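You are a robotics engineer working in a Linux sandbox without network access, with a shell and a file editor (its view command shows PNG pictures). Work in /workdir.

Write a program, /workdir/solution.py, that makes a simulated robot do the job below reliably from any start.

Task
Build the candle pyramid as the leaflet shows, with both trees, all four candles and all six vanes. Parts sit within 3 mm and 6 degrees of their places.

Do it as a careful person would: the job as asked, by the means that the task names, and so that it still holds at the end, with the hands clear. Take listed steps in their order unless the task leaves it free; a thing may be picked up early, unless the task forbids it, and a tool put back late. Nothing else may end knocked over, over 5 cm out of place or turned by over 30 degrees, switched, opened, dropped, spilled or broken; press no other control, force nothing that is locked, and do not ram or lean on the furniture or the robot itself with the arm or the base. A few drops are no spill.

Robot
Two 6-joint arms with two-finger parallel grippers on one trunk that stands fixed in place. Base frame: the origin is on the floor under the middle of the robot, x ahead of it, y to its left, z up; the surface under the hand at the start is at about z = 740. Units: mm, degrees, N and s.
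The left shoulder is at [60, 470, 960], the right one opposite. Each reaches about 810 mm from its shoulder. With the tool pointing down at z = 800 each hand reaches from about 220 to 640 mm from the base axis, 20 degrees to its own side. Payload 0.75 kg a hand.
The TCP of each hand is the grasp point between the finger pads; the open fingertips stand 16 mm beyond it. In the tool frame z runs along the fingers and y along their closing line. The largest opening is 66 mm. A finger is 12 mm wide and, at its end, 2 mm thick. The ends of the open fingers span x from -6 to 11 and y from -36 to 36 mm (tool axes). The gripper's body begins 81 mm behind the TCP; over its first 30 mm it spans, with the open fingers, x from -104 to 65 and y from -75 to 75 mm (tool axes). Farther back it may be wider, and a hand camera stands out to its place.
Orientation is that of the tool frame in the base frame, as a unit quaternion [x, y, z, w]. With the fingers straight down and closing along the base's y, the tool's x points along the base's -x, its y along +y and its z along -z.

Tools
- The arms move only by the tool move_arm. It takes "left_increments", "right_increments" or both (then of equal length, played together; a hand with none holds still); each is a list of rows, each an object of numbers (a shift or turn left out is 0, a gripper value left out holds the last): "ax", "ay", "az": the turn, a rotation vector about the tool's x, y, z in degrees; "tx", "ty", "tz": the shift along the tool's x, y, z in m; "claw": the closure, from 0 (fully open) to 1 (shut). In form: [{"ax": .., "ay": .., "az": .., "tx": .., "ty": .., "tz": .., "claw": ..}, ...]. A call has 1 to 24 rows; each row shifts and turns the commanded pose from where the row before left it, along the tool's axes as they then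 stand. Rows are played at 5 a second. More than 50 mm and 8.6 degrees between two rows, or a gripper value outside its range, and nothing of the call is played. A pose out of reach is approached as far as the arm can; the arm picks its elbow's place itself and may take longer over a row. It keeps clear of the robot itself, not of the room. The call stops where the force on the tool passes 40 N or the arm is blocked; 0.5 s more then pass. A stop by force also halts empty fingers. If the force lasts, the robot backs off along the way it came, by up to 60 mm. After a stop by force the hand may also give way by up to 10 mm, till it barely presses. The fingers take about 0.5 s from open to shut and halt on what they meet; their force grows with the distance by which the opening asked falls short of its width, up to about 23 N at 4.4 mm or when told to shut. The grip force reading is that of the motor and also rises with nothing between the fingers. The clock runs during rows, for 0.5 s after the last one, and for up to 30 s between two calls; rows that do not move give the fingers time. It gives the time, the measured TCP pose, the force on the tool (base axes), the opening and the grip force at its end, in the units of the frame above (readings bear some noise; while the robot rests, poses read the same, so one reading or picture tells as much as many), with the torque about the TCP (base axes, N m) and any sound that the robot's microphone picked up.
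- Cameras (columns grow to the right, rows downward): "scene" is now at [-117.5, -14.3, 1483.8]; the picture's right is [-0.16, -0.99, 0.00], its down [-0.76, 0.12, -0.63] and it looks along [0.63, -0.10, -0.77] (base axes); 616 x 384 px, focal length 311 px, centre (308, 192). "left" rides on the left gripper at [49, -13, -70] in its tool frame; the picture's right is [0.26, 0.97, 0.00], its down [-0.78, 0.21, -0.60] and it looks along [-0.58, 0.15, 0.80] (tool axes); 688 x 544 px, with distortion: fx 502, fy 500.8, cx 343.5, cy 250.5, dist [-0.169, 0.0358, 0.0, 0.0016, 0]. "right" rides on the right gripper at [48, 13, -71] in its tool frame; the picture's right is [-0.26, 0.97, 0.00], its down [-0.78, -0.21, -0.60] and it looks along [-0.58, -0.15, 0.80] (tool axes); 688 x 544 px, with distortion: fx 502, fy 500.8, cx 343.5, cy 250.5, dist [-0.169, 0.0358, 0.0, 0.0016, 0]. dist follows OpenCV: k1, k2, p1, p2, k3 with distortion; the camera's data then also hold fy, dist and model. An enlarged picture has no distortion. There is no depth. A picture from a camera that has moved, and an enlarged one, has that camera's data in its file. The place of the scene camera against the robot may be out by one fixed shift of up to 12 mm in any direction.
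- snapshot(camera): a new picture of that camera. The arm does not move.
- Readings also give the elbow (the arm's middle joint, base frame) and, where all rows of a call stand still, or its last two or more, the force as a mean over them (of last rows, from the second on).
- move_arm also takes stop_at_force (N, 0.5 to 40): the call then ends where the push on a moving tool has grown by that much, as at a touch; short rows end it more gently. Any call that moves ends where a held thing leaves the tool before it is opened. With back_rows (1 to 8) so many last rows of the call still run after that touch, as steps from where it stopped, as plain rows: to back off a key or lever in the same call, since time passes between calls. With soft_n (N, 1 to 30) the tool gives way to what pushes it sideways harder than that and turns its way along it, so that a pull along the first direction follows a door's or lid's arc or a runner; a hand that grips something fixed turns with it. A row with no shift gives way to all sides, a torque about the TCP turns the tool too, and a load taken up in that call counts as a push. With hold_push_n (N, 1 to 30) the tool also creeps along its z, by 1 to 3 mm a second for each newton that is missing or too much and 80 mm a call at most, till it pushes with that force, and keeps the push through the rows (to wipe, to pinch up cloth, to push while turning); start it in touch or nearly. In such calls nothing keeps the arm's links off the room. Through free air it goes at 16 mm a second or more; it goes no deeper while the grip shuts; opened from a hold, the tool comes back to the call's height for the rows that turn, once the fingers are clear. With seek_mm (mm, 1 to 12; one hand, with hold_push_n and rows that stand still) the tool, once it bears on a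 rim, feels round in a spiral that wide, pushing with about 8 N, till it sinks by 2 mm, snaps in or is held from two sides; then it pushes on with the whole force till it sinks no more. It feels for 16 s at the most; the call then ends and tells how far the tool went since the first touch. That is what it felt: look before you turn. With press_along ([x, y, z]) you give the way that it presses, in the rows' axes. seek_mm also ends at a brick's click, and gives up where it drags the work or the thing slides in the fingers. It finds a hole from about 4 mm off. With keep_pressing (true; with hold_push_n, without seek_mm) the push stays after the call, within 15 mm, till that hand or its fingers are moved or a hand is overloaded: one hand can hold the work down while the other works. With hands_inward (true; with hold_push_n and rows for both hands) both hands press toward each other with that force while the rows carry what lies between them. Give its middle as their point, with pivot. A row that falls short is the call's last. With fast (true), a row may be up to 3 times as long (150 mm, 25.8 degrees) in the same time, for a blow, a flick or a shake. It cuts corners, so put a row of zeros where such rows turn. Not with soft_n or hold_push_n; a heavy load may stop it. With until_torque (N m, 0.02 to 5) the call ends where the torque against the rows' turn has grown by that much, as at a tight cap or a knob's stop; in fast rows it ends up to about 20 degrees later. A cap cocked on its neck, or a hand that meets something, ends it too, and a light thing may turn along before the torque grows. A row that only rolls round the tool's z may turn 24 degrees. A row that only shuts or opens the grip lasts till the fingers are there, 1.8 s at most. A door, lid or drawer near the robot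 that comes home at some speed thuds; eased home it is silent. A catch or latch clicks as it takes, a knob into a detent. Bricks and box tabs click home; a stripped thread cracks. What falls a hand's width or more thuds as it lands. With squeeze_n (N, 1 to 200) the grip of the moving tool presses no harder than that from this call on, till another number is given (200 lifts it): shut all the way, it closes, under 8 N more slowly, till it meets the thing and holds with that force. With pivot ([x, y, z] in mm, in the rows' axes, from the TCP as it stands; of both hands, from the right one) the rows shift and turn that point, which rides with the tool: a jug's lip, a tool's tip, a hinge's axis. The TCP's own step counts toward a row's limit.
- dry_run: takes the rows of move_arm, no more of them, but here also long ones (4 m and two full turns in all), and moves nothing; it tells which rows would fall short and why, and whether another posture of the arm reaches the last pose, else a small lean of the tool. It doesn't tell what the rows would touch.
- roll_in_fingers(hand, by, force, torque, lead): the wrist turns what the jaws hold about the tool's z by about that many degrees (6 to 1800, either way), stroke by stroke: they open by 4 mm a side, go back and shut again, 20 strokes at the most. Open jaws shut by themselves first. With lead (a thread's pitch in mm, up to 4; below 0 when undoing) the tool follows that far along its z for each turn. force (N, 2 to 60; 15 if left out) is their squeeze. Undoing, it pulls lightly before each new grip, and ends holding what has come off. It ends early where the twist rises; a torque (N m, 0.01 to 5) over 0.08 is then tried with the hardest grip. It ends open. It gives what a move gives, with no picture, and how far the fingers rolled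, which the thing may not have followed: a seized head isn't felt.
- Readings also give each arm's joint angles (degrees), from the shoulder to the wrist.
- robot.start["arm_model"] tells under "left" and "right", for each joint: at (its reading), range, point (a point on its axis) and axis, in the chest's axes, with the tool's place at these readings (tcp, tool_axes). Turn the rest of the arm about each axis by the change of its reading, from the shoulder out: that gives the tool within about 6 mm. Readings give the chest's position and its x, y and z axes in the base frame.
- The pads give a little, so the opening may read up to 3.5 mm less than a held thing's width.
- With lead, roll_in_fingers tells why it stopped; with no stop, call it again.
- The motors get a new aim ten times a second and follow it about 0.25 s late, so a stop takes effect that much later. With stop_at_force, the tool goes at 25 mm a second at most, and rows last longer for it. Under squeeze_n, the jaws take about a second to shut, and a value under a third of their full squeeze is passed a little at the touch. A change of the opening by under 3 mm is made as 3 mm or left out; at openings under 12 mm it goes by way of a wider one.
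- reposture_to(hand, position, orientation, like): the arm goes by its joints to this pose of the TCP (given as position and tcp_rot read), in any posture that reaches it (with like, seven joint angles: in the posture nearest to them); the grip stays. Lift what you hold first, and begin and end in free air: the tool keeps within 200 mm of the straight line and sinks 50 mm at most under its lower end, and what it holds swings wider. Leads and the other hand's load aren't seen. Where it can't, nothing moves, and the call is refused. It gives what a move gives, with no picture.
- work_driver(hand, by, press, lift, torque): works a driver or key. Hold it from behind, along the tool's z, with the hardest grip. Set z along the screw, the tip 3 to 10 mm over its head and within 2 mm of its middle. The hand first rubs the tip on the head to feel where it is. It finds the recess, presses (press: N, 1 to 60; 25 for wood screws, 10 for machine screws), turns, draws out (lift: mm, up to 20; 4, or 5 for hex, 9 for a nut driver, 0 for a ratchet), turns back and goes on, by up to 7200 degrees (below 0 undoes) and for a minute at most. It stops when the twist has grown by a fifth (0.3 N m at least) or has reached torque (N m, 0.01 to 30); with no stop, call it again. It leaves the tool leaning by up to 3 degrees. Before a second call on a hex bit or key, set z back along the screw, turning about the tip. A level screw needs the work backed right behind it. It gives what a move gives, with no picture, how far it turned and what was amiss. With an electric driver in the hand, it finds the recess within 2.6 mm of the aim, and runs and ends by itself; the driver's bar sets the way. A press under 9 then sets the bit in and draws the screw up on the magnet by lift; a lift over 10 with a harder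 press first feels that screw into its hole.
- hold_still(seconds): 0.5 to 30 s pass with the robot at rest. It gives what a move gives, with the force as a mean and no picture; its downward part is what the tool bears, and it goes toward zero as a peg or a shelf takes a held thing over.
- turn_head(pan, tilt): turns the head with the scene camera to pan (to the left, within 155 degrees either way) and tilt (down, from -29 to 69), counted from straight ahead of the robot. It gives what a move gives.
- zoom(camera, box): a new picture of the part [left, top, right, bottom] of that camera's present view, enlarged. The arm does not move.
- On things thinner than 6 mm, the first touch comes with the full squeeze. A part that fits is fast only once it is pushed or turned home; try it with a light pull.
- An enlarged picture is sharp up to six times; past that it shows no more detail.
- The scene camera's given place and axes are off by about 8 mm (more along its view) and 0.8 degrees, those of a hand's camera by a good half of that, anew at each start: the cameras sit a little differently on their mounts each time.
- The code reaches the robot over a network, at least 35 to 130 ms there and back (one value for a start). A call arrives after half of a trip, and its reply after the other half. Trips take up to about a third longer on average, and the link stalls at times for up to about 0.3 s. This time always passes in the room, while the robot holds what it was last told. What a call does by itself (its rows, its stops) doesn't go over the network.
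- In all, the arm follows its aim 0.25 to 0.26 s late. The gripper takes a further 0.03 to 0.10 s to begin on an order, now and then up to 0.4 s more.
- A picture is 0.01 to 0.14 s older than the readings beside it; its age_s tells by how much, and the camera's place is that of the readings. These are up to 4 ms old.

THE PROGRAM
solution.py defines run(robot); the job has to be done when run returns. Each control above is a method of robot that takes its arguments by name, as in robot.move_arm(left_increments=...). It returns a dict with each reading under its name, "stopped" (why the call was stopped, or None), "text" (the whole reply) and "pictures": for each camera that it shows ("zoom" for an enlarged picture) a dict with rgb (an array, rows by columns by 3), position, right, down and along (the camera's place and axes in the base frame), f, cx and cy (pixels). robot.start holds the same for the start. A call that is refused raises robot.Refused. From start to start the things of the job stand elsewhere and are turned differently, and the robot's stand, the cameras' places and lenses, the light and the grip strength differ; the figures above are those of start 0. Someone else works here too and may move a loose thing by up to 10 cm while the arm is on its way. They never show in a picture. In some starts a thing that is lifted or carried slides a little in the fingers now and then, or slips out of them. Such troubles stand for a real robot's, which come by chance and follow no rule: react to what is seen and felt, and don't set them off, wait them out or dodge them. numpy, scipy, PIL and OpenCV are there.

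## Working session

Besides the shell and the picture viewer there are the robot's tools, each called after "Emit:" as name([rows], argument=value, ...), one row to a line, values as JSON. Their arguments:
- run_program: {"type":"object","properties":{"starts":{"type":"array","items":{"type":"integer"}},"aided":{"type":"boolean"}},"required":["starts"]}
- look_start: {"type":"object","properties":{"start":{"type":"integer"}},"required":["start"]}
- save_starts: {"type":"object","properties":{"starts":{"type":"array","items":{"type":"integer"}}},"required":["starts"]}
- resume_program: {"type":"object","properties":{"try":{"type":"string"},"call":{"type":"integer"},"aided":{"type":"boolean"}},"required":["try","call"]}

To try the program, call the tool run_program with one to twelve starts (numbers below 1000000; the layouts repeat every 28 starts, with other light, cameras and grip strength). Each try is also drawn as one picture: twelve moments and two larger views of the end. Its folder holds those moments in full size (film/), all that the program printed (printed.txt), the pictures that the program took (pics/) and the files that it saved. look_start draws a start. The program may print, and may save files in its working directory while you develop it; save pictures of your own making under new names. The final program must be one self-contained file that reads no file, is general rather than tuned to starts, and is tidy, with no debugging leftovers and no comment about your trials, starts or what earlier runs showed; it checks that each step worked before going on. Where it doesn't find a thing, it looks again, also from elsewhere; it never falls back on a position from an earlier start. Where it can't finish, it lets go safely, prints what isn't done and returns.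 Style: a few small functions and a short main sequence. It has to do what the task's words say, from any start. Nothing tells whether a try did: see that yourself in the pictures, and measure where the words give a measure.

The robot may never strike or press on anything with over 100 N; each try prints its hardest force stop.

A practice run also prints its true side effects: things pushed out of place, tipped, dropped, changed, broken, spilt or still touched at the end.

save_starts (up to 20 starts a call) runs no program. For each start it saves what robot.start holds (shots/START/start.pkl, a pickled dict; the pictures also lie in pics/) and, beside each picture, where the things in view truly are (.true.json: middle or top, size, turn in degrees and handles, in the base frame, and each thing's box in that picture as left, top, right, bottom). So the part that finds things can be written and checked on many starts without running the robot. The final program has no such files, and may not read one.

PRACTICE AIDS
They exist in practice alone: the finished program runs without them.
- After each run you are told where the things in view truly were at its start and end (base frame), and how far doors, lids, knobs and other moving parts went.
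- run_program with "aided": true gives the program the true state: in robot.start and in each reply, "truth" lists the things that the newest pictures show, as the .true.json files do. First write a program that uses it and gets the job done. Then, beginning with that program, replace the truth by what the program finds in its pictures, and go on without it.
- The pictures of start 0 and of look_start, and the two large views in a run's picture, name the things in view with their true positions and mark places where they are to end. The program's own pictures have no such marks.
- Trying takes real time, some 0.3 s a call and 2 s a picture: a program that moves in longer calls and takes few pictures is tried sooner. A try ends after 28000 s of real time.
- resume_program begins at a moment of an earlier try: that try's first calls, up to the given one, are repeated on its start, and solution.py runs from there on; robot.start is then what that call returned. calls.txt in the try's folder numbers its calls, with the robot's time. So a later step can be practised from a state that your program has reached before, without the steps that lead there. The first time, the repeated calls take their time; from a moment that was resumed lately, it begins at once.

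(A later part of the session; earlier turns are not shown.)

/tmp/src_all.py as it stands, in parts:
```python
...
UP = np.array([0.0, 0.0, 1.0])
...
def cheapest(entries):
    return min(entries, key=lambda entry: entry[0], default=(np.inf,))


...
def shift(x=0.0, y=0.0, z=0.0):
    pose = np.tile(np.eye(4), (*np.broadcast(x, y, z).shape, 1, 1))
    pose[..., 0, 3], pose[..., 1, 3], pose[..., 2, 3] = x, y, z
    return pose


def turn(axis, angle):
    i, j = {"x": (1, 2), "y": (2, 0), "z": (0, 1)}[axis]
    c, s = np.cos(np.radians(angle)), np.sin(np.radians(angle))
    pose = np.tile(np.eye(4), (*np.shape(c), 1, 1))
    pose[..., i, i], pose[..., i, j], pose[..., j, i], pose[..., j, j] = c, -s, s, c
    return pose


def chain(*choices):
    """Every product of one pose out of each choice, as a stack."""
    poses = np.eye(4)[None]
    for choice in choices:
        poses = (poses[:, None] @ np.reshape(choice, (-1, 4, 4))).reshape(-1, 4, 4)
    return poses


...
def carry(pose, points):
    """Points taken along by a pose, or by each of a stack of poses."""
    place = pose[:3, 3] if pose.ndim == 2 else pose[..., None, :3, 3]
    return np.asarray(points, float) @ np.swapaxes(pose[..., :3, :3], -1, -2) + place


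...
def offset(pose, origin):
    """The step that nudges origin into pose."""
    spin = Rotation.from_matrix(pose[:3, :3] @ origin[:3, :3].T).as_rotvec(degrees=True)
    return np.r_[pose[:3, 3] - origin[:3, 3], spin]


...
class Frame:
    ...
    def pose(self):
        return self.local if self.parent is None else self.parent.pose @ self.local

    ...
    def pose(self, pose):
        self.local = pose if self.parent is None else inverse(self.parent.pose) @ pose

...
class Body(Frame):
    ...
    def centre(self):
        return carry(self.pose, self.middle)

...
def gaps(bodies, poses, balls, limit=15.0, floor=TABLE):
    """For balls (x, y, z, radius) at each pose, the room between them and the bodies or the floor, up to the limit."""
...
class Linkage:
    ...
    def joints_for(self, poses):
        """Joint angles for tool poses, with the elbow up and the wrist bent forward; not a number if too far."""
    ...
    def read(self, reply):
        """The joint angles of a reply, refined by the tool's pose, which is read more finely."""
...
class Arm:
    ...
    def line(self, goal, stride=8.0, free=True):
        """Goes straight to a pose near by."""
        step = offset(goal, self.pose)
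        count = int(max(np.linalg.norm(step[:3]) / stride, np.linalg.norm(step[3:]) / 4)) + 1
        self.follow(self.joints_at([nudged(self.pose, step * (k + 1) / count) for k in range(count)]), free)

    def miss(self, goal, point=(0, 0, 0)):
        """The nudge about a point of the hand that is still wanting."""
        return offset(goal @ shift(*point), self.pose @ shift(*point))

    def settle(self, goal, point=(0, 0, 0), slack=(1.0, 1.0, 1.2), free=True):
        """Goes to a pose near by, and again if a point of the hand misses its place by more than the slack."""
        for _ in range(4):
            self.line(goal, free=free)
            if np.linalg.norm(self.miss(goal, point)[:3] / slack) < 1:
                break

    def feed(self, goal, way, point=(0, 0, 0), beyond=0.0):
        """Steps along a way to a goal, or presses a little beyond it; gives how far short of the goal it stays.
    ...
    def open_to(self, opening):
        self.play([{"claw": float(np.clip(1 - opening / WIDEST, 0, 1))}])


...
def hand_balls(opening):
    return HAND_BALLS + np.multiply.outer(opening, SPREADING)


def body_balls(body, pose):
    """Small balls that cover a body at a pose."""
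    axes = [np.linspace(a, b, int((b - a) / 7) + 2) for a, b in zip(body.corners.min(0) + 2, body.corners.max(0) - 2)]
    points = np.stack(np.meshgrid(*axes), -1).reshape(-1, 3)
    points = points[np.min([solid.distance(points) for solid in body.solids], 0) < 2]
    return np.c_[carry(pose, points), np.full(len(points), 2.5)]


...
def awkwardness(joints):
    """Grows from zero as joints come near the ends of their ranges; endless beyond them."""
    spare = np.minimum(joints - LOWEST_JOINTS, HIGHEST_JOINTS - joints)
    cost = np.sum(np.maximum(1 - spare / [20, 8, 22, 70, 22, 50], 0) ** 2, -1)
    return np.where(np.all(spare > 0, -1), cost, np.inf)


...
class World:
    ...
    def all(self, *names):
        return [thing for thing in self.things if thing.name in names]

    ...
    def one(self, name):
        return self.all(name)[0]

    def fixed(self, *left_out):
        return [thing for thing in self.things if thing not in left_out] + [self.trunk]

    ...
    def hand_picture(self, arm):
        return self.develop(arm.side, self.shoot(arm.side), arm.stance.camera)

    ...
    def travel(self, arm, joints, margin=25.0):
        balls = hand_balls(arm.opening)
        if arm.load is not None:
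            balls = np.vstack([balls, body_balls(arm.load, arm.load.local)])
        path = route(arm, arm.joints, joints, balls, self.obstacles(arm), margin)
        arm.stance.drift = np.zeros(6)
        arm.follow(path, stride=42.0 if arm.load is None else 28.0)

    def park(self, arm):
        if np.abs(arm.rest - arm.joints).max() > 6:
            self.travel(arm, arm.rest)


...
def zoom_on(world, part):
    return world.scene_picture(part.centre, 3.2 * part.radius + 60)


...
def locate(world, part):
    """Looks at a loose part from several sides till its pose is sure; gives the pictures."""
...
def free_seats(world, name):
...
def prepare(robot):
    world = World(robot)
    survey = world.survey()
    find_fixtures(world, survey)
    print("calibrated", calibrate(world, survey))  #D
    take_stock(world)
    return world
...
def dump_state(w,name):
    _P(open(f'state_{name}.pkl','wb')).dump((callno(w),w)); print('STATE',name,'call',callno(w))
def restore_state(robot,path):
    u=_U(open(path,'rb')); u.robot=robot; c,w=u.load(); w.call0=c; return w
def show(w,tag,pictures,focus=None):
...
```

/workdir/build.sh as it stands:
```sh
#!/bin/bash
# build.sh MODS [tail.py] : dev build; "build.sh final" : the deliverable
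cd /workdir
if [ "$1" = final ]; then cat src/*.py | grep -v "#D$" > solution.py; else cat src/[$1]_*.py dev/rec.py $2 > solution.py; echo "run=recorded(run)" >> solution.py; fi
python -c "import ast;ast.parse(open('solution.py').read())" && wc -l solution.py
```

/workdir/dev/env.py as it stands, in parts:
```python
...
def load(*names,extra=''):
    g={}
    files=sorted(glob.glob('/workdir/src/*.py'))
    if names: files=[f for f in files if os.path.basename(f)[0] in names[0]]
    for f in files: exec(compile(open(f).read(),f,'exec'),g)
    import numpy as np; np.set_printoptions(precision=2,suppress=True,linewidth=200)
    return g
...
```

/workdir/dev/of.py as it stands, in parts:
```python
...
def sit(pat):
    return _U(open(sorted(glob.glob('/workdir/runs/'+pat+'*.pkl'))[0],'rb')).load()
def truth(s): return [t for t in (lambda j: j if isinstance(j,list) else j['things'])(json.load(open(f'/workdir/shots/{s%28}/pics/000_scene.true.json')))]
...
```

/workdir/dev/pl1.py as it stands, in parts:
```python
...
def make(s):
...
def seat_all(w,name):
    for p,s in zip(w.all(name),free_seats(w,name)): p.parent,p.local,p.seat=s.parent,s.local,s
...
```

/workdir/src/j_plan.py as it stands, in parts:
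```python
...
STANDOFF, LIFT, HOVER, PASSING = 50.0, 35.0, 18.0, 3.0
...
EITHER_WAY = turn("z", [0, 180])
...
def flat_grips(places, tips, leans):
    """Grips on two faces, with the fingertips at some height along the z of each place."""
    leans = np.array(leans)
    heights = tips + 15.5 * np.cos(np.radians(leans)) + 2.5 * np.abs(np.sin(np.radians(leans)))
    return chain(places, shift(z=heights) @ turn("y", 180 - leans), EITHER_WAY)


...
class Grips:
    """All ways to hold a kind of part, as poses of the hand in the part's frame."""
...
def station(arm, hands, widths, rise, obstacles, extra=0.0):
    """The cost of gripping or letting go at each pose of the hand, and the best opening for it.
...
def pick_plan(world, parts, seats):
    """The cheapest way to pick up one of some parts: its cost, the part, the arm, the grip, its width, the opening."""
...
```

```bash
cd /workdir && cat src/l_hands.py src/m_main.py dev/t_seq.py dev/rec.py dev/sub.py; cat dev/cfg.txt
```

```text
# ---------------------------------------------------------------- picking, passing and placing

def grasp(arm, part, grip, width):
    """Goes in from the standoff and shuts the fingers on a part; gives the part's pose in the hand."""
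    goal = part.pose @ grip
    arm.settle(goal @ shift(z=-22), (0, 0, 12), (1.6, 1.6, 3))
    arm.line(goal @ shift(z=-8), stride=5.0, free=False)
    if arm.feed(goal, goal[:3, 2]) > 3:
        raise Trouble(f"the fingers are blocked on their way to the {part.name}")
    arm.open_to(0)
    print(f"   grasp miss {arm.miss(goal).round(1)} opening {arm.opening} width {width}")  #D
    if not max(width - 5, 0.3) < arm.opening < width + 3:
        arm.open_to(min(width + 12, WIDEST))
        raise Trouble(f"the fingers did not close on the {part.name} as expected")
    return inverse(grip @ shift(*(inverse(goal) @ arm.pose)[:3, 3] * [1, 0, 1]))


def take(arm, part, local):
    arm.load, arm.held_opening = part, arm.opening
    part.parent, part.local, part.seat, part.sure = arm.stance, local, None, False


def let_go(arm, opening):
    arm.load = None
    arm.open_to(opening)
    arm.line(arm.pose @ shift(z=-STANDOFF), stride=6.0, free=False)


def pick(world, pictures, part, arm, grip, width, opening):
    world.park(arm.other)
    world.travel(arm, arm.true.joints_for(part.pose @ grip @ shift(z=-STANDOFF)))
    arm.open_to(WIDEST)
    picture, before = world.hand_picture(arm), part.pose
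    unknowns = [Loose(part, spread(4, 4)), Drift(arm.stance, spread(0.5, 0.08))]
    outlines = fit(pictures + [picture], [part], world.things, unknowns, (16, 8, 4, 2))
    share = agreement([outline for outline in outlines if outline.picture is picture])[0]
    show(world, "standoff_" + part.name, [picture], part)  #D
    print(f"   standoff share {share:.2f} moved {offset(part.pose, before).round(1)}")  #D
    part.sure = False
    if share < 0.4:
        raise Trouble(f"the {part.name} is no longer where it was")
    arm.open_to(opening)
    take(arm, part, grasp(arm, part, grip, width))
    arm.line(shift(z=LIFT) @ arm.pose, stride=4.0, free=False)
    check_grip(world, arm, close_views(world, arm, part.centre)[0])


def hand_over(world, giver, joints, grip, width):
    """Passes the held part to the other hand."""
    part, taker = giver.load, giver.other
    world.park(taker)
    world.travel(giver, joints)
    taker.open_to(WIDEST)
    world.travel(taker, taker.true.joints_for(part.pose @ grip @ shift(z=-STANDOFF - 20)))
    pictures = [world.hand_picture(giver), zoom_on(world, part), world.hand_picture(taker)]
    check_grip(world, giver, pictures)
    unknowns = [Loose(part, in_fingers(giver, 1)), Drift(taker.stance, spread(1.5, 0.2)), Loose(pictures[1].camera, spread(0.01, 0.08))]
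    outlines = fit(pictures, [part], world.things, unknowns, (12, 6, 3, 2))
    show(world, "meeting_" + part.name, pictures, part)  #D
    print(f"   meeting share {agreement(outlines)[0]:.2f} drift {taker.stance.drift.round(1)}")  #D
    taker.open_to(min(width + 14, WIDEST))
    take(taker, part, grasp(taker, part, grip, width))
    let_go(giver, min(giver.opening + 14, WIDEST))
    check_grip(world, taker, close_views(world, taker, part.centre)[0])


def lower(arm, seat, attempt):
    """Lowers the held part from just over a mouth, a little to one side on later attempts; gives how far short it stays."""
    way, foot = -seat.pose[:3, 2], arm.load.local[:3, 3]
    aside = turn("z", 137.5 * attempt) @ shift(0.45 * np.sqrt(max(attempt - 1, 0))) @ turn("z", -137.5 * attempt)
    goal = seat.pose @ aside @ inverse(arm.load.local)
    arm.settle(shift(*-way * (STEPS[arm.load.name][2] + 3)) @ goal, foot, (0.8, 0.8, 1.5))
    return arm.feed(goal, way, foot, 1.5)


def insert(world, arm, seat):
    """Sets the held part into its seat, aiming anew whenever it is blocked."""
    depth = STEPS[arm.load.name][2]
    for attempt in range(10):
        aim(world, arm, seat)
        short = lower(arm, seat, attempt)
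        print(f"   attempt {attempt} short {short:.1f}")  #D
        if short < 2.5:
            return
        arm.line(shift(z=depth + HOVER - 6 - short) @ arm.pose, stride=5.0, free=False)
        if attempt % 4 == 0:
            look_at(world, arm.load.position, 220, [world.hand_picture(arm)], arm.load)
    raise Trouble(f"the {arm.load.name} does not go into its place")


def place(world, arm, seat, spin, opening):
    part = arm.load
    part.local = part.local @ inverse(spin)
    world.park(arm.other)
    world.travel(arm, arm.true.joints_for(seat.pose @ shift(z=STEPS[part.name][2] + HOVER) @ inverse(part.local)))
    insert(world, arm, seat)
    part.ride_on(None)
    let_go(arm, opening)
    arm.open_to(WIDEST)
    confirm(world, arm, part, seat)


# ---------------------------------------------------------------- the job

def free_seats(world, name):
    carrier, places, _ = STEPS[name]
    seats = [Frame(place, world.one(carrier)) for place in places]
    if name == "hub":
        seats[0].local = seats[0].local @ turn("z", heading(world.one("base").pose[:, 0]) - heading(seats[0].pose[:, 0]))
    taken = [part.seat.local[:3, 3] for part in world.all(name) if part.seat is not None]
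    return [seat for seat in seats if all(np.linalg.norm(seat.local[:3, 3] - other) > 5 for other in taken)]


def fetch(world, name, seats):
    """Picks up the part of a kind that is easiest to get into one of the seats; gives the arm that holds it."""
    if not world.loose(name):
        hunt(world, name)
    part = pick_plan(world, world.loose(name), seats)[1]
    pictures = locate(world, part)
    cost, *plan = pick_plan(world, [part], seats)
    print(f"  pick {name} cost {cost:.1f} {plan[1].side} at {plan[2][:3, 3].round()} lean {angle_between((part.pose @ plan[2])[:3, 2], -UP):.0f} width {plan[3]} open {plan[4]}")  #D
    if cost == np.inf:
        raise Trouble(f"no hand can take the {name} where it lies")
    pick(world, pictures, *plan)
    return plan[1]


def install(world, name):
    """Gets one part into a free seat, passing it between the hands where its grip does not suit."""
    seats = free_seats(world, name)
    arm = next((arm for arm in world.arms if arm.load is not None), None) or fetch(world, name, seats)
    for passes in (1, 0, None):
        direct = place_plan(world, arm, seats)
        if direct[0] < PASSING or passes is None:
            break
        cost, *plan = pass_plan(world, arm, next(itertools.islice(onward_costs(world, arm.load, seats), passes, None)), direct[0])
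        print(f"  pass cost {cost:.1f} direct {direct[0]:.1f}", plan and (plan[1][:3, 3].round(), arm.true.tool(plan[0])[:3, 3].round()))  #D
        if cost == np.inf:
            break
        hand_over(world, arm, *plan)
        arm = arm.other
    print(f"  place cost {direct[0]:.1f} {arm.side} open {direct[3]}")  #D
    if direct[0] == np.inf:
        raise Trouble(f"the {name} cannot be set in as it is held")
    place(world, arm, *direct[1:])


def prepare(robot):
    world = World(robot)
    survey = world.survey()
    find_fixtures(world, survey)
    print("calibrated", calibrate(world, survey))  #D
    take_stock(world)
    return world
import os, glob
def run(robot):
    cfg=eval(open('/workdir/dev/cfg.txt').read())
    if cfg.get('state'): w=restore_state(robot,glob.glob(f"/workdir/runs/{cfg['state'][0]}*/state_{cfg['state'][1]}.pkl")[0])
    else: w=prepare(robot); dump_state(w,'found')
    for name in STEPS:
        while free_seats(w,name):
            print(name, 'call',len(robot.log),'cpu',round(_tm.process_time())); install(w,name); dump_state(w,name+str(COUNTS[name]-len(free_seats(w,name))))
        if name==cfg.get('until'): break
# ---- dev recorder
import pickle as _pk, time as _tm, traceback as _tb
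np.set_printoptions(precision=2,suppress=True,linewidth=220)
class Rec:
    def __init__(s,robot):
        s._r=robot; s.start=robot.start; s.Refused=robot.Refused; s.log=[s._strip('start',{},robot.start)]; s.tag=None
    def _strip(s,name,k,r):
        d={a:b for a,b in r.items() if a!='pictures'}
        if r.get('pictures'): d['pictures']={c:{**p,'rgb':cv2.imencode('.png',p['rgb'],[cv2.IMWRITE_PNG_COMPRESSION,1])[1].tobytes()} for c,p in r['pictures'].items()}
        d['call']=name; d['args']=k; d['tag']=getattr(s,'tag',None) if 'tag' in s.__dict__ else None; return d
    def __getattr__(s,name):
        def f(**k):
            r=getattr(s._r,name)(**k); s.log.append(s._strip(name,k,r)); return r
        return f
    def save(s): _pk.dump(s.log,open('log.pkl','wb'))
def recorded(fn):
    def run(robot):
        r=Rec(robot); t=_tm.process_time()
        try: fn(r)
        except Exception: _tb.print_exc(file=__import__('sys').stdout)
        finally: r.save(); print('calls',len(r.log),'cpu',round(_tm.process_time()-t))
    return run
import sys as _sys, types as _ty, os as _os
_m=_ty.ModuleType('sol'); _sys.modules['sol']=_m
for _k,_v in list(globals().items()):
    if isinstance(_v,type) and _v.__module__==Rec.__module__ and _k!='Rec': _v.__module__='sol'; setattr(_m,_k,_v)
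class _P(_pk.Pickler):
    def persistent_id(s,o):
        if isinstance(o,Rec): return ('robot',)
        if isinstance(o,np.ndarray) and o.ndim==3 and o.size>300000: return ('rgb',cv2.imencode('.png',np.clip(o+.5,0,255).astype(np.uint8),[cv2.IMWRITE_PNG_COMPRESSION,1])[1].tobytes())
        if isinstance(o,list):
            for k,v in SHAPES.items():
                if o is v: return ('shape',k)
class _U(_pk.Unpickler):
    robot=None
    def persistent_load(s,p): return s.robot if p[0]=='robot' else SHAPES[p[1]] if p[0]=='shape' else cv2.imdecode(np.frombuffer(p[1],np.uint8),1).astype(np.float32)
def callno(w): return len(w.robot.log)-1+getattr(w,'call0',0)
def dump_state(w,name):
    _P(open(f'state_{name}.pkl','wb')).dump((callno(w),w)); print('STATE',name,'call',callno(w))
def restore_state(robot,path):
    u=_U(open(path,'rb')); u.robot=robot; c,w=u.load(); w.call0=c; return w
def show(w,tag,pictures,focus=None):
    import os; os.makedirs('ov',exist_ok=True); ims=[]; t0=_tm.process_time()
    for p in pictures:
        im=np.clip(p.rgb*1.3,0,255).astype(np.uint8); eye=p.camera.position; bodies=w.things+p.grippers
        for b in bodies:
            if not in_view(p,b) or b.name in('leaflet','link','palm') or (focus is not None and np.linalg.norm(b.centre-focus.centre)>b.radius+focus.radius+20): continue
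            X=carry(b.pose,np.vstack([s.edges(carry(inverse(b.pose),eye),5/p.scale(b.centre)) for s in b.solids])[:,:3]); X=X[(X-eye)@p.camera.pose[:3,2]>20]; X=X[p.shows(p.project(X))]
            if not len(X): continue
            X=X[cast([o for o in bodies if in_view(p,o)],eye,unit(X-eye))[0]>np.linalg.norm(X-eye,axis=1)-2]; q=np.rint(p.project(X)).astype(int)
            for a,c in ((0,0),(0,1),(1,0),(1,1)): im[q[:,1]+a,q[:,0]+c]=(0,255,255) if b is focus else (255,0,255)
        ims.append(cv2.resize(im,None,fx=480/im.shape[0],fy=480/im.shape[0],interpolation=cv2.INTER_AREA))
    _P(open(f"ov/{callno(w):04d}_{tag}.pkl",'wb')).dump((w,pictures,focus))
    cv2.imwrite(f"ov/{callno(w):04d}_{tag}.jpg",np.hstack([cv2.resize(i,(i.shape[1],480)) for i in ims])[...,::-1],[cv2.IMWRITE_JPEG_QUALITY,88])
def sub(f,a,b):
    f='/workdir/src/'+f if not f.startswith('/') else f
    s=open(f).read(); assert s.count(a)==1,(f,a,s.count(a)); open(f,'w').write(s.replace(a,b))
def cut(f,a,b,new):
    "replace from the start of a up to (not including) b; b None = to the end"
    f='/workdir/src/'+f; s=open(f).read(); i=s.index(a); j=len(s) if b is None else s.index(b,i+1); open(f,'w').write(s[:i]+new+s[j:])
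dict(until='hub',state=('024','turntable1'))
```

```bash
cd /workdir && cat dev/pl1.py dev/pl2.py dev/pl3.py dev/of.py dev/ovs.py; ls runs | tail -8; ls runs/025_start0; sed -n 1,5p runs/025_start0/calls.txt; tail -5 runs/025_start0/calls.txt; tail -30 runs/025_start0/printed.txt
```

```text
from of import *
NAMES={'cross beam':'beam','turntable':'turntable','fan hub':'hub','little fir tree':'tree','slim candle':'candle','turned post':'post','centre shaft':'shaft'}
def make(s):
    w,_,_=sit('025*/ov/0458'); w.things=[]; T=truth(s)
    for a in w.arms: a.true.shoulder=a.nominal.shoulder
    t=[t for t in T if t['name']=='pyramid base'][0]; w.add('base',shift(*t['centre'][:2],740)@turn('z',t['yaw']))
    C=[t for t in T if t['name']=='slim candle']; yaw=C[0]['yaw']; sh=[t for t in T if t['name']=='centre shaft']
    if len(C)==4: w.add('rack',shift(*np.mean([c['centre'][:2] for c in C],0),740)@turn('z',yaw))
    for t in T:
        if t['name'] in NAMES:
            b=w.add(NAMES[t['name']],np.eye(4)); R=turn('z',t['yaw'])
            if b.name=='tree' and t.get('tilt',0)>40: R=R@turn('y',t['tilt'])
            b.pose=shift(*t['centre'])@R@shift(*-b.middle)
            if b.name!='tree' and t.get('tilt',0)<3: b.pose=shift(z=t['foot_top_z'][0]-b.position[2])@b.pose
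    return w
def seat_all(w,name):
    for p,s in zip(w.all(name),free_seats(w,name)): p.parent,p.local,p.seat=s.parent,s.local,s
if __name__=='__main__':
  for s in range(int(sys.argv[1]),28,2):
    w=make(s); out=[]
    for name in list(STEPS)[:7]:
        r=[]
        for p in w.all(name):
          for seats in ([free_seats(w,name)] if name!='candle' else [[x] for x in free_seats(w,name)][len(r):len(r)+1]):
            g=Grips(name); T_=g.turned.reshape(-1,4,4); c0=min(station(a,p.pose@T_,np.resize(g.widths,len(T_)),35,w.fixed(p),np.resize(g.drawbacks,len(T_)))[0].min() for a in w.arms); c=pick_plan(w,[p],seats)[0] if c0<np.inf else c0
            r.append((c0,c))
        bad=[f'{a:.1f}/{b:.1f}' for a,b in r if b>2.5]
        if bad: out.append(name+' '+' '.join(bad))
        if len(w.all(name))<COUNTS[name]: out.append(name+'?'); w.add(name,shift(0,0,0))
        seat_all(w,name)
    p=w.add('vane',shift(0,0,0)); g=Grips('vane'); top=np.abs(g.widths-11.8)<.1
    c=np.min([[placing(w,a,p,[x],g.poses[top],g.widths[top])[0].min() for x in free_seats(w,'vane')] for a in w.arms],0)
    print(s,'; '.join(out),'| slots',c.round(1),flush=True)
from pl1 import *
ims=[]
for s in (0,1,6,8,11,13,17,18,19,22,23,26,27,10):
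    w=make(s); b=w.one('beam'); t=[t for t in truth(s) if t['name']=='cross beam'][0]; r=b.centre-[60,-470,0]
    print(s,'d',np.hypot(*r[:2]).round(),'phi',round(wrapped(t['yaw']-heading(r),180)),'tilt',t.get('tilt'),t['foot_top_z'],b.centre[:2],end=' | ')
    im=np.full((400,400,3),255,np.uint8); P=lambda X:np.rint(np.c_[200-(X[:,1]-b.centre[1])*.7,200-(X[:,0]-b.centre[0]+60)*.7]).astype(np.int32)
    for x in w.things:
        for so in x.solids:
            if so.material!=HOLE: cv2.polylines(im,[cv2.convexHull(P(carry(x.pose,so.corners)))],True,(255,0,0) if x is b else (0,0,0),1)
    cv2.circle(im,tuple(P(np.array([[60,-470.]]))[0].tolist()),int(604*.7),(0,160,0),1); cv2.putText(im,str(s),(5,25),0,.8,(0,0,255),2)
    rgb=np.array(Image.open(f'/workdir/shots/{s}/pics/000_scene.png').convert('RGB')); u,v=(np.array(t['box'][:2])+t['box'][2:])//2; u=min(u,616-60)
    im[280:,:160]=cv2.resize(rgb[max(v-30,0):max(v-30,0)+60,u-40:u+40],(160,120),interpolation=cv2.INTER_CUBIC); ims.append(im[:,:375])
sheet(ims)
from pl1 import *
def desc(g): return f"{g[:3,3].round()} lean {angle_between(g[:3,2],-UP):.0f}"
for s in [1,13,17,18,19,23,26,27,7,11,15,10][int(sys.argv[1])::2]:
    w=make(s)
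    for n in ('turntable','tree','post'): seat_all(w,n)
    g=Grips('candle'); p=w.all('candle')[0]; res=[]
    for x in free_seats(w,'candle'):
        on=next(onward_costs(w,p,[x])); res.append((min(c.min() for c in on.values()),x,on))
    c,x,on=best(res); out=f"{s} cup: "+' '.join(f"{a.side[0]} d{np.linalg.norm((x.position-a.true.shoulder[:3,3])[:2]):.0f} {on[a].min():.1f} {desc(g.poses[on[a].argmin()])};" for a in w.arms)
    r=pick_plan(w,w.all('candle'),[x]); out+=f" pick {r[0]:.1f} {r[2].side[0]} {desc(r[3])}"
    seat_all(w,'candle'); r=pick_plan(w,w.all('beam'),free_seats(w,'beam')); print(out,f"| beam {r[0]:.1f} {r[2].side[0]} {desc(r[3])}",flush=True)
"offline: current source + saved situations"
import glob,sys,os,time,pickle,json
from PIL import Image
exec(compile(''.join(open(f).read() for f in sorted(glob.glob('/workdir/src/*.py')))+open('/workdir/dev/rec.py').read(),'/tmp/src_all.py','exec'),globals())
open('/tmp/src_all.py','w').write(''.join(open(f).read() for f in sorted(glob.glob('/workdir/src/*.py')))+open('/workdir/dev/rec.py').read())
_show=show
def show(*a,**k): pass
def sit(pat):
    return _U(open(sorted(glob.glob('/workdir/runs/'+pat+'*.pkl'))[0],'rb')).load()
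def truth(s): return [t for t in (lambda j: j if isinstance(j,list) else j['things'])(json.load(open(f'/workdir/shots/{s%28}/pics/000_scene.true.json')))]
def draw(pic,outlines,scale=1,crop=None,gain=1.3):
    im=np.clip(pic.rgb*gain,0,255).astype(np.uint8)
    if scale!=1: im=cv2.resize(im,None,fx=scale,fy=scale,interpolation=cv2.INTER_CUBIC)
    allp=[]
    for o in outlines:
        if o.picture is not pic: continue
        px=o.pixels(); allp.append(px); lim=np.hypot(1.1,0.3*pic.scale(o.body.centre))
        for p,mm,ww,h in zip(px,o.misses(),o.weight,o.hidden):
            c=(0,255,0) if ww>0 and abs(mm)<lim else (255,255,0) if h else (255,0,255) if ww==0 else (0,160,255)
            q=np.rint((p+0.5)*scale-0.5).astype(int)
            if 0<=q[0]<im.shape[1]-1 and 0<=q[1]<im.shape[0]-1: im[q[1]:q[1]+2,q[0]:q[0]+2]=c
    if crop and allp:
        P=np.vstack(allp)*scale; a=np.maximum(P.min(0)-crop,0).astype(int); b=(P.max(0)+crop).astype(int); im=im[a[1]:b[1],a[0]:b[0]]
    return im
def sheet(ims,out='/workdir/pics/a.png',width=1900,maxh=1200):
    x=y=h=0; pos=[]
    for im in ims:
        if x+im.shape[1]>width and x: x=0;y+=h;h=0
        pos.append((x,y)); x+=im.shape[1]+2; h=max(h,im.shape[0]+2)
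    W=max(p[0]+i.shape[1] for p,i in zip(pos,ims)); M=Image.new('RGB',(W,y+h))
    for p,i in zip(pos,ims): M.paste(Image.fromarray(i),p)
    if M.height>maxh: M=M.resize((int(M.width*maxh/M.height),maxh),Image.LANCZOS)
    M.save(out)
"ovs.py RUNGLOB PATTERN... : sheet of overlay jpgs"
import sys,glob,numpy as np
from PIL import Image,ImageDraw
fs=[f for p in sys.argv[2:] for f in sorted(glob.glob(f'/workdir/runs/{sys.argv[1]}*/ov/{p}*.jpg'))]
ims=[Image.open(f) for f in fs]; k=1 if len(ims)<3 else .75
ims=[i.resize((int(i.width*k),int(i.height*k)),Image.LANCZOS) for i in ims]
x=y=0; pos=[]
for i in ims:
    if x and x+i.width>2100: x=0;y+=i.height+2
    pos.append((x,y)); x+=i.width+4
M=Image.new('RGB',(max(p[0]+i.width for p,i in zip(pos,ims)),y+ims[0].height))
for p,i,f in zip(pos,ims,fs): ImageDraw.Draw(i).text((3,3),f.split('/')[-1],fill=(255,255,0)); M.paste(i,p)
M.save('/workdir/pics/a.png'); print(len(fs),M.size)
020_start0
021_start0
021_start31
021_start50
022_start0
023_start0
024_start0
025_start0
calls.txt
film
film.png
log.pkl
ov
pics
printed.txt
solution.py
state_candle1.pkl
state_candle2.pkl
state_candle3.pkl
state_candle4.pkl
state_post1.pkl
state_post2.pkl
state_tree1.pkl
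state_tree2.pkl
1 1.2 s turn_head
2 1.3 s snapshot
3 1.4 s snapshot
4 1.5 s snapshot
5 6.9 s move_arm
454 862.8 s move_arm
455 865.0 s move_arm
456 869.5 s move_arm
457 870.2 s move_arm
458 870.3 s snapshot
      feed aim 10.7 miss [ -1.5  -0.6 -15.1  -0.2   0.3  -0. ] F [2.6 1.2 7.5]
   attempt 3 short 13.6
   in hand share 0.85 moved [ 0.3  0.4  0.   0.8 -1.1 -0.6] opening 12.8
   aim share 0.85 carrier 0.76 in hand [ 0.2  0.2 -0.   0.7 -1.1 -0.5] seat [ 0.1 -0.   0.   0.  -0.   0. ] drift [-0.3  0.4  0.1  0.  -0.   0. ]
      feed aim 17.0 miss [  0.4  -0.9 -17.   -0.2  -0.   -0.1] F [-1.4 -2.   3.3]
      feed aim 14.5 miss [  1.   -0.4 -14.6  -0.   -0.2  -0.1] F [-12.4  -7.9   3.9]
      feed aim 12.0 miss [ -0.7  -1.7 -14.   -0.6   0.2   0.1] F [0.8 0.2 4.4]
      feed aim 8.0 miss [ -0.5  -1.2 -10.5  -0.2   0.2   0.1] F [-7.  -5.3  4.3]
      feed aim 4.0 miss [-0.1 -1.1 -5.5 -0.1  0.2 -0.1] F [0.9 1.4 4.6]
      feed aim 0.0 miss [ 0.2 -1.  -2.8 -0.1  0.  -0.1] F [-14.9  -8.3   4.2]
   attempt 4 short 1.3
   after release share 0.96 off seat [-0.2  0.   0.8  0.1  0.  -0. ]
STATE candle4 call 452
beam call 335 cpu 225
   identify beam share 1.00 merit 879/567 at [ 669.5 -482.2  759.1] tilt 33
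  pick beam cost inf left at [ 0.  0. 10.] lean 69 width 26.0 open 42.0
Traceback (most recent call last):
  File "solution.py", line 1953, in run
    try: fn(r)
         ~~^^^
  File "solution.py", line 1996, in run
    print(name, 'call',len(robot.log),'cpu',round(_tm.process_time())); install(w,name); dump_state(w,name+str(COUNTS[name]-len(free_seats(w,name))))
                                                                        ~~~~~~~^^^^^^^^
  File "solution.py", line 1911, in install
    arm = next((arm for arm in world.arms if arm.load is not None), None) or fetch(world, name, seats)
                                                                             ~~~~~^^^^^^^^^^^^^^^^^^^^
  File "solution.py", line 1903, in fetch
    raise Trouble(f"no hand can take the {name} where it lies")
sol.Trouble: no hand can take the beam where it lies
calls 341 cpu 228
```

View /workdir/start0/pics/000_scene.png

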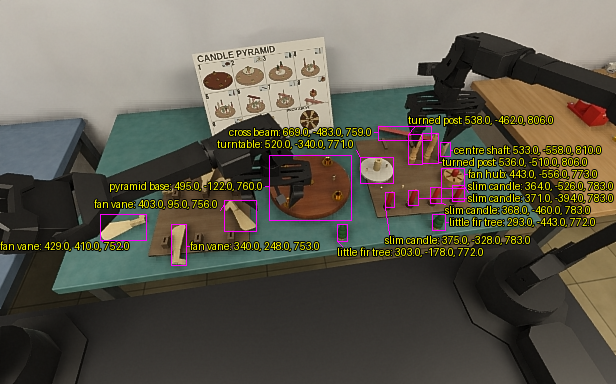

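```bash
cd /workdir/dev && python pl2.py
```

```text
0 d 609.0 phi 58 tilt 37 [740.0, 777.0] [ 669. -483.] | 1 d 651.0 phi 64 tilt 0 [740.0, 752.0] [ 704. -378.] | 6 d 345.0 phi 28 tilt 21 [740.0, 761.0] [ 365. -631.] | 8 d 536.0 phi -9 tilt 19 [740.0, 760.0] [ 596. -478.] | 11 d 555.0 phi 14 tilt 31 [748.0, 772.0] [ 606. -373.] | 13 d 752.0 phi 51 tilt 0 [740.0, 752.0] [625.  26.] | 17 d 669.0 phi 60 tilt 6 [744.0, 776.0] [ 681. -220.] | 18 d 706.0 phi 71 tilt 6 [740.0, 762.0] [ 765. -438.] | 19 d 635.0 phi -70 tilt 7 [740.0, 775.0] [ 673. -304.] | 22 d 668.0 phi -45 tilt 9 [740.0, 773.0] [ 726. -413.] | 23 d 671.0 phi 87 tilt 0 [740.0, 752.0] [ 730. -506.] | 26 d 692.0 phi 64 tilt 0 [740.0, 752.0] [ 673. -148.] | 27 d 647.0 phi 70 tilt 0 [740.0, 752.0] [ 634. -171.] | 10 d 587.0 phi 69 tilt 0 [758.0, 770.0] [ 608. -260.] | 
```

View /workdir/pics/a.png

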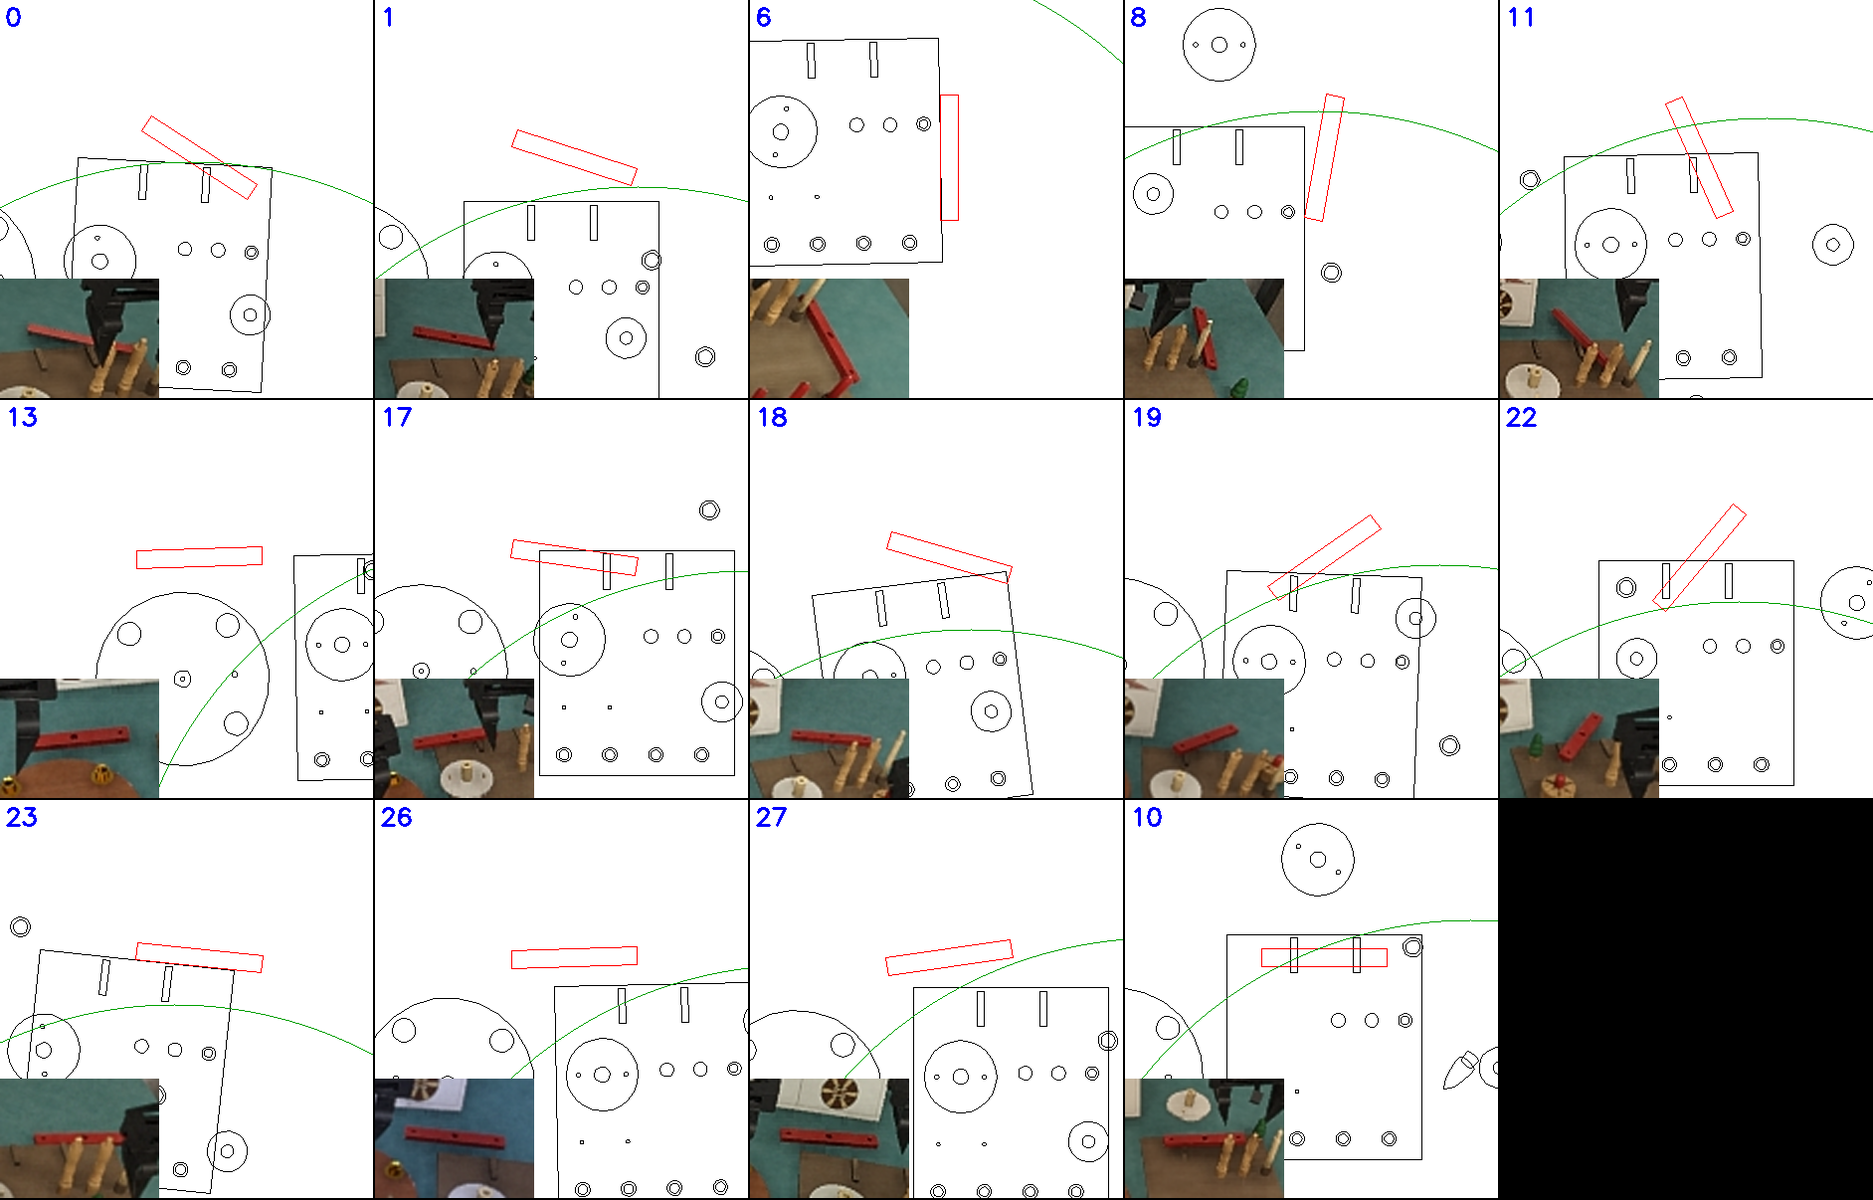

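```bash
cd /workdir/dev && cat > skew.py <<'EOF'
def skew_grips():
    out=[]
    for s in (-45,-37,-30,-22,-15,15,22,30,37,45):
        sn,cs=abs(np.sin(np.radians(s))),np.cos(np.radians(s))
        for lean in (45,60):
          for tips in (2,5):
            o=12; run=(25.6*sn+o)/cs
            place=shift(90)@turn('z',s)@shift(-12.8*sn-o+15.5*np.sin(np.radians(lean)),np.sign(s)*run*sn/2)
            for g in chain(Grips('beam').symmetries,flat_grips(place,tips,[-lean])): out.append((g,run*sn+25.6*cs,s,lean,tips))
    return out
def skew_plan(w,b):
    G=skew_grips(); P=np.array([g[0] for g in G]); W=np.array([g[1] for g in G]); E=np.array([abs(g[2])/15+g[4]/8 for g in G]); r=[]
    for a in w.arms:
        c,o=station(a,b.pose@P,W,LIFT,w.fixed(),E); k=c.argmin(); r.append((c[k],a,G[k],o[k]))
    return cheapest(r)
EOF
cat > pl4.py <<'EOF'
from pl1 import *
exec(open('skew.py').read())
for s in [0,1,13,17,18,19,22,23,26,27,10,7,11,15]:
    w=make(s); b=w.one('beam'); t=[t for t in truth(s) if t['name']=='cross beam'][0]
    if s==0:
        w0=restore_state(None,glob.glob('/workdir/runs/025*/state_candle4.pkl')[0]); b.pose=sit('025*/ov/0458')[2].pose
    elif 3<t['tilt']<10:
        c=b.centre; opts=[shift(*c)@turn('z',t['yaw'])@turn('y',k*t['tilt'])@shift(*-b.middle) for k in (1,-1)]
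        b.pose=max(opts,key=lambda p:gaps(w.fixed(b),np.eye(4),body_balls(b,p)))
    r0=skew_plan(w,b)
    for n in ('turntable','tree','post','candle'): seat_all(w,n)
    r=skew_plan(w,b); p=pick_plan(w,[b],free_seats(w,'beam'))
    print(s,f'plain {p[0]:.1f} | skew {r[0]:.1f}',r[1].side,np.round(r[2][1:],1),r[3].round(),f'| early {r0[0]:.1f}',flush=True)
EOF
python pl4.py
```

```text
0 plain inf | skew 2.1 right [ 29.7 -15.   60.    5. ] 46.0 | early 2.1
1 plain inf | skew 2.4 right [ 29.7 -15.   45.    5. ] 46.0 | early 2.4
13 plain inf | skew 3.3 left [29.7 15.  45.   5. ] 46.0 | early 3.0
17 plain inf | skew 1.4 right [ 29.7 -15.   45.    2. ] 46.0 | early inf
18 plain inf | skew inf left [ 48.2 -45.   45.    2. ] 0.0 | early inf
19 plain inf | skew 1.7 right [29.7 15.  45.   5. ] 46.0 | early 1.7
22 plain 4.4 | skew 1.3 right [29.7 15.  45.   2. ] 46.0 | early inf
23 plain inf | skew inf left [ 48.2 -45.   45.    2. ] 0.0 | early inf
26 plain inf | skew 6.1 right [ 36.5 -30.   45.    5. ] 44.0 | early 6.1
27 plain inf | skew 4.1 right [ 29.7 -15.   45.    5. ] 46.0 | early 4.1
10 plain 0.0 | skew 5.4 right [ 29.7 -15.   60.    2. ] 46.0 | early inf
7 plain 3.7 | skew 6.3 right [36.5 30.  45.   5. ] 44.0 | early 6.3
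11 plain 3.5 | skew 7.4 right [36.5 30.  60.   5. ] 52.0 | early inf
15 plain 3.8 | skew 1.4 right [ 29.7 -15.   45.    2. ] 46.0 | early inf
```

```bash
cd /workdir/dev && cat > pl5.py <<'EOF'
from pl1 import *
exec(open('skew.py').read())
for s in [18,23,26]:
    w=make(s); b=w.one('beam'); t=[t for t in truth(s) if t['name']=='cross beam'][0]
    if 3<t['tilt']<10:
        c=b.centre; opts=[shift(*c)@turn('z',t['yaw'])@turn('y',k*t['tilt'])@shift(*-b.middle) for k in (1,-1)]
        b.pose=max(opts,key=lambda p:gaps(w.fixed(b),np.eye(4),body_balls(b,p)))
    for n in ('turntable','tree','post','candle'): seat_all(w,n)
    a=w.arms[1]; print(s,b.centre.round(),t['yaw'])
    for g,wd,sk,lean,tips in skew_grips():
        H=b.pose@g; q=a.true.joints_for(H)
        if np.isfinite(q).all() and H[2,2]<0 and H[2,0]<0 and tips==5:
            print('  ',sk,lean,tips,q.round(),awkwardness(q).round(1),[ (x.name,gaps([x],H,hand_balls(wd+8),9).round(1)) for x in w.fixed() if gaps([x],H,hand_balls(wd+8),9,-np.inf)<3])
EOF
python pl5.py
```

```text
18 [ 765. -438.  751.] 74.0
   -45 45 5 [ -9.  63.  50.  37.  36. -64.] 0.3 []
   -45 60 5 [ -12.   62.   62.   79.   31. -105.] 0.2 []
   -37 45 5 [-11.  67.  42.  38.  46. -70.] inf []
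   -37 60 5 [ -14.   66.   53.   69.   41. -100.] 0.7 [('shaft', np.float64(-2.1))]
   -30 45 5 [-12.  73.  30.  38.  57. -73.] inf []
   -30 60 5 [-15.  71.  43.  63.  51. -97.] inf [('shaft', np.float64(-1.1))]
   -22 60 5 [-17.  85.  12.  55.  67. -86.] inf []
23 [ 730. -506.  746.] -96.0
   -45 45 5 [-20.  70.  41.  49.  54. -83.] inf [('rack', np.float64(-5.1))]
   -45 60 5 [ -23.   71.   48.   73.   53. -105.] inf [('rack', np.float64(-5.2))]
   -37 45 5 [-21.  82.  16.  45.  69. -80.] inf [('rack', np.float64(1.4))]
   -37 60 5 [-24.  81.  28.  65.  65. -98.] inf [('rack', np.float64(-3.6))]
   45 60 5 [ 17.  80.  29. -65.  62.  97.] inf [('rack', np.float64(-11.6))]
26 [ 673. -148.  746.] 92.0
   -45 45 5 [ 16.  58.  66.  56.  26. -76.] 0.0 [('rack', np.float64(-1.0))]
   -45 60 5 [  14.   59.   74.  106.   29. -126.] 0.0 [('rack', np.float64(-16.3))]
   -37 45 5 [ 14.  61.  61.  55.  35. -81.] 0.0 [('rack', np.float64(-0.9))]
   -37 60 5 [  11.   62.   68.   92.   37. -118.] 0.1 [('rack', np.float64(-13.2))]
   -30 45 5 [ 12.  63.  55.  53.  43. -84.] 0.3 []
   -30 60 5 [   9.   65.   62.   83.   44. -113.] 0.5 [('rack', np.float64(-15.7))]
   -22 45 5 [ 11.  68.  46.  50.  52. -86.] inf []
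   -22 60 5 [   8.   69.   52.   74.   53. -108.] inf [('rack', np.float64(-11.6))]
   -15 45 5 [ 10.  73.  34.  48.  62. -87.] inf []
   -15 60 5 [   7.   75.   39.   68.   62. -103.] inf [('rack', np.float64(-10.0))]
```

```bash
cd /workdir/dev && python - <<'EOF'
import pickle
s=pickle.load(open('/workdir/shots/0/start.pkl','rb'))
for j in s['arm_model']['right']['joints'] if 'joints' in s['arm_model']['right'] else s['arm_model']['right']: print(j)
EOF
cat skew.py > t_drag.py; cat >> t_drag.py <<'EOF'
def tip_plan(w,b):
    r=[]
    for a in w.arms:
        spots=carry(b.pose,[(x,0,z) for x in (-60,60) for z in (0,12)]); spots=spots[spots[:,2]>b.centre[2]]
        H=chain(shift(*spots.T),turn('z',np.arange(0,360,15)),turn('y',180-np.array([0,15,30,45])),shift(z=-16),EITHER_WAY)
        c,o=station(a,H,-14,20,w.fixed(b)); k=c.argmin(); r.append((c[k],a,H[k]))
    return cheapest(r)
def run(robot):
    w=prepare(robot); dump_state(w,'found'); b=w.one('beam'); locate(w,b)
    for over,d in ((2.5,(0,-25)),(4.5,(0,25)),(4.5,(-14,0))):
        c,a,H=tip_plan(w,b); print('tip',c,a.side,H[:3,3].round(),H[:3,2].round(2),H[:3,1].round(2))
        w.park(a.other); w.travel(a,a.true.joints_for(shift(z=30)@H)); a.open_to(0); p0=b.pose
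        a.settle(shift(z=5)@H,(0,0,16)); GIVE_=a.feed(H,-UP,(0,0,16),over); print('short',GIVE_,a.force)
        show(w,'pressed',[w.hand_picture(a),zoom_on(w,b)],b)
        a.line(shift(*d,-over)@H,stride=3.0,free=False); print('miss',a.miss(shift(*d)@H,(0,0,16)).round(1),a.force)
        show(w,'dragged',[w.hand_picture(a),zoom_on(w,b)],b)
        a.line(shift(z=30)@a.pose,stride=5.0,free=False); b.sure=False; locate(w,b); print('MOVED',d,offset(b.pose@shift(*b.middle),p0@shift(*b.middle)).round(1))
    dump_state(w,'dragged')
    c,a,(g,wd,sk,lean,tips),o=skew_plan(w,b); print('skew',c,a.side,wd,sk,lean,tips,o)
    H=b.pose@g; w.park(a.other); w.travel(a,a.true.joints_for(H@shift(z=-STANDOFF))); a.open_to(o)
    a.settle(H@shift(z=-22),(0,0,12),(1.6,1.6,3)); a.line(H@shift(z=-8),stride=5.0,free=False); print(a.feed(H,H[:3,2]))
    show(w,'around',[w.hand_picture(a),zoom_on(w,b)],b)
    a.open_to(0); print('opening',a.opening); show(w,'shut',[w.hand_picture(a),zoom_on(w,b)],b)
    a.line(shift(z=LIFT)@a.pose,stride=4.0,free=False); print('opening',a.opening); show(w,'lifted',[w.hand_picture(a),zoom_on(w,b)],b)
EOF
cd .. && ./build.sh a-m dev/t_drag.py
```

```text
at
range
point
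axis
slides
tcp
tool_axes
2050 solution.py
```

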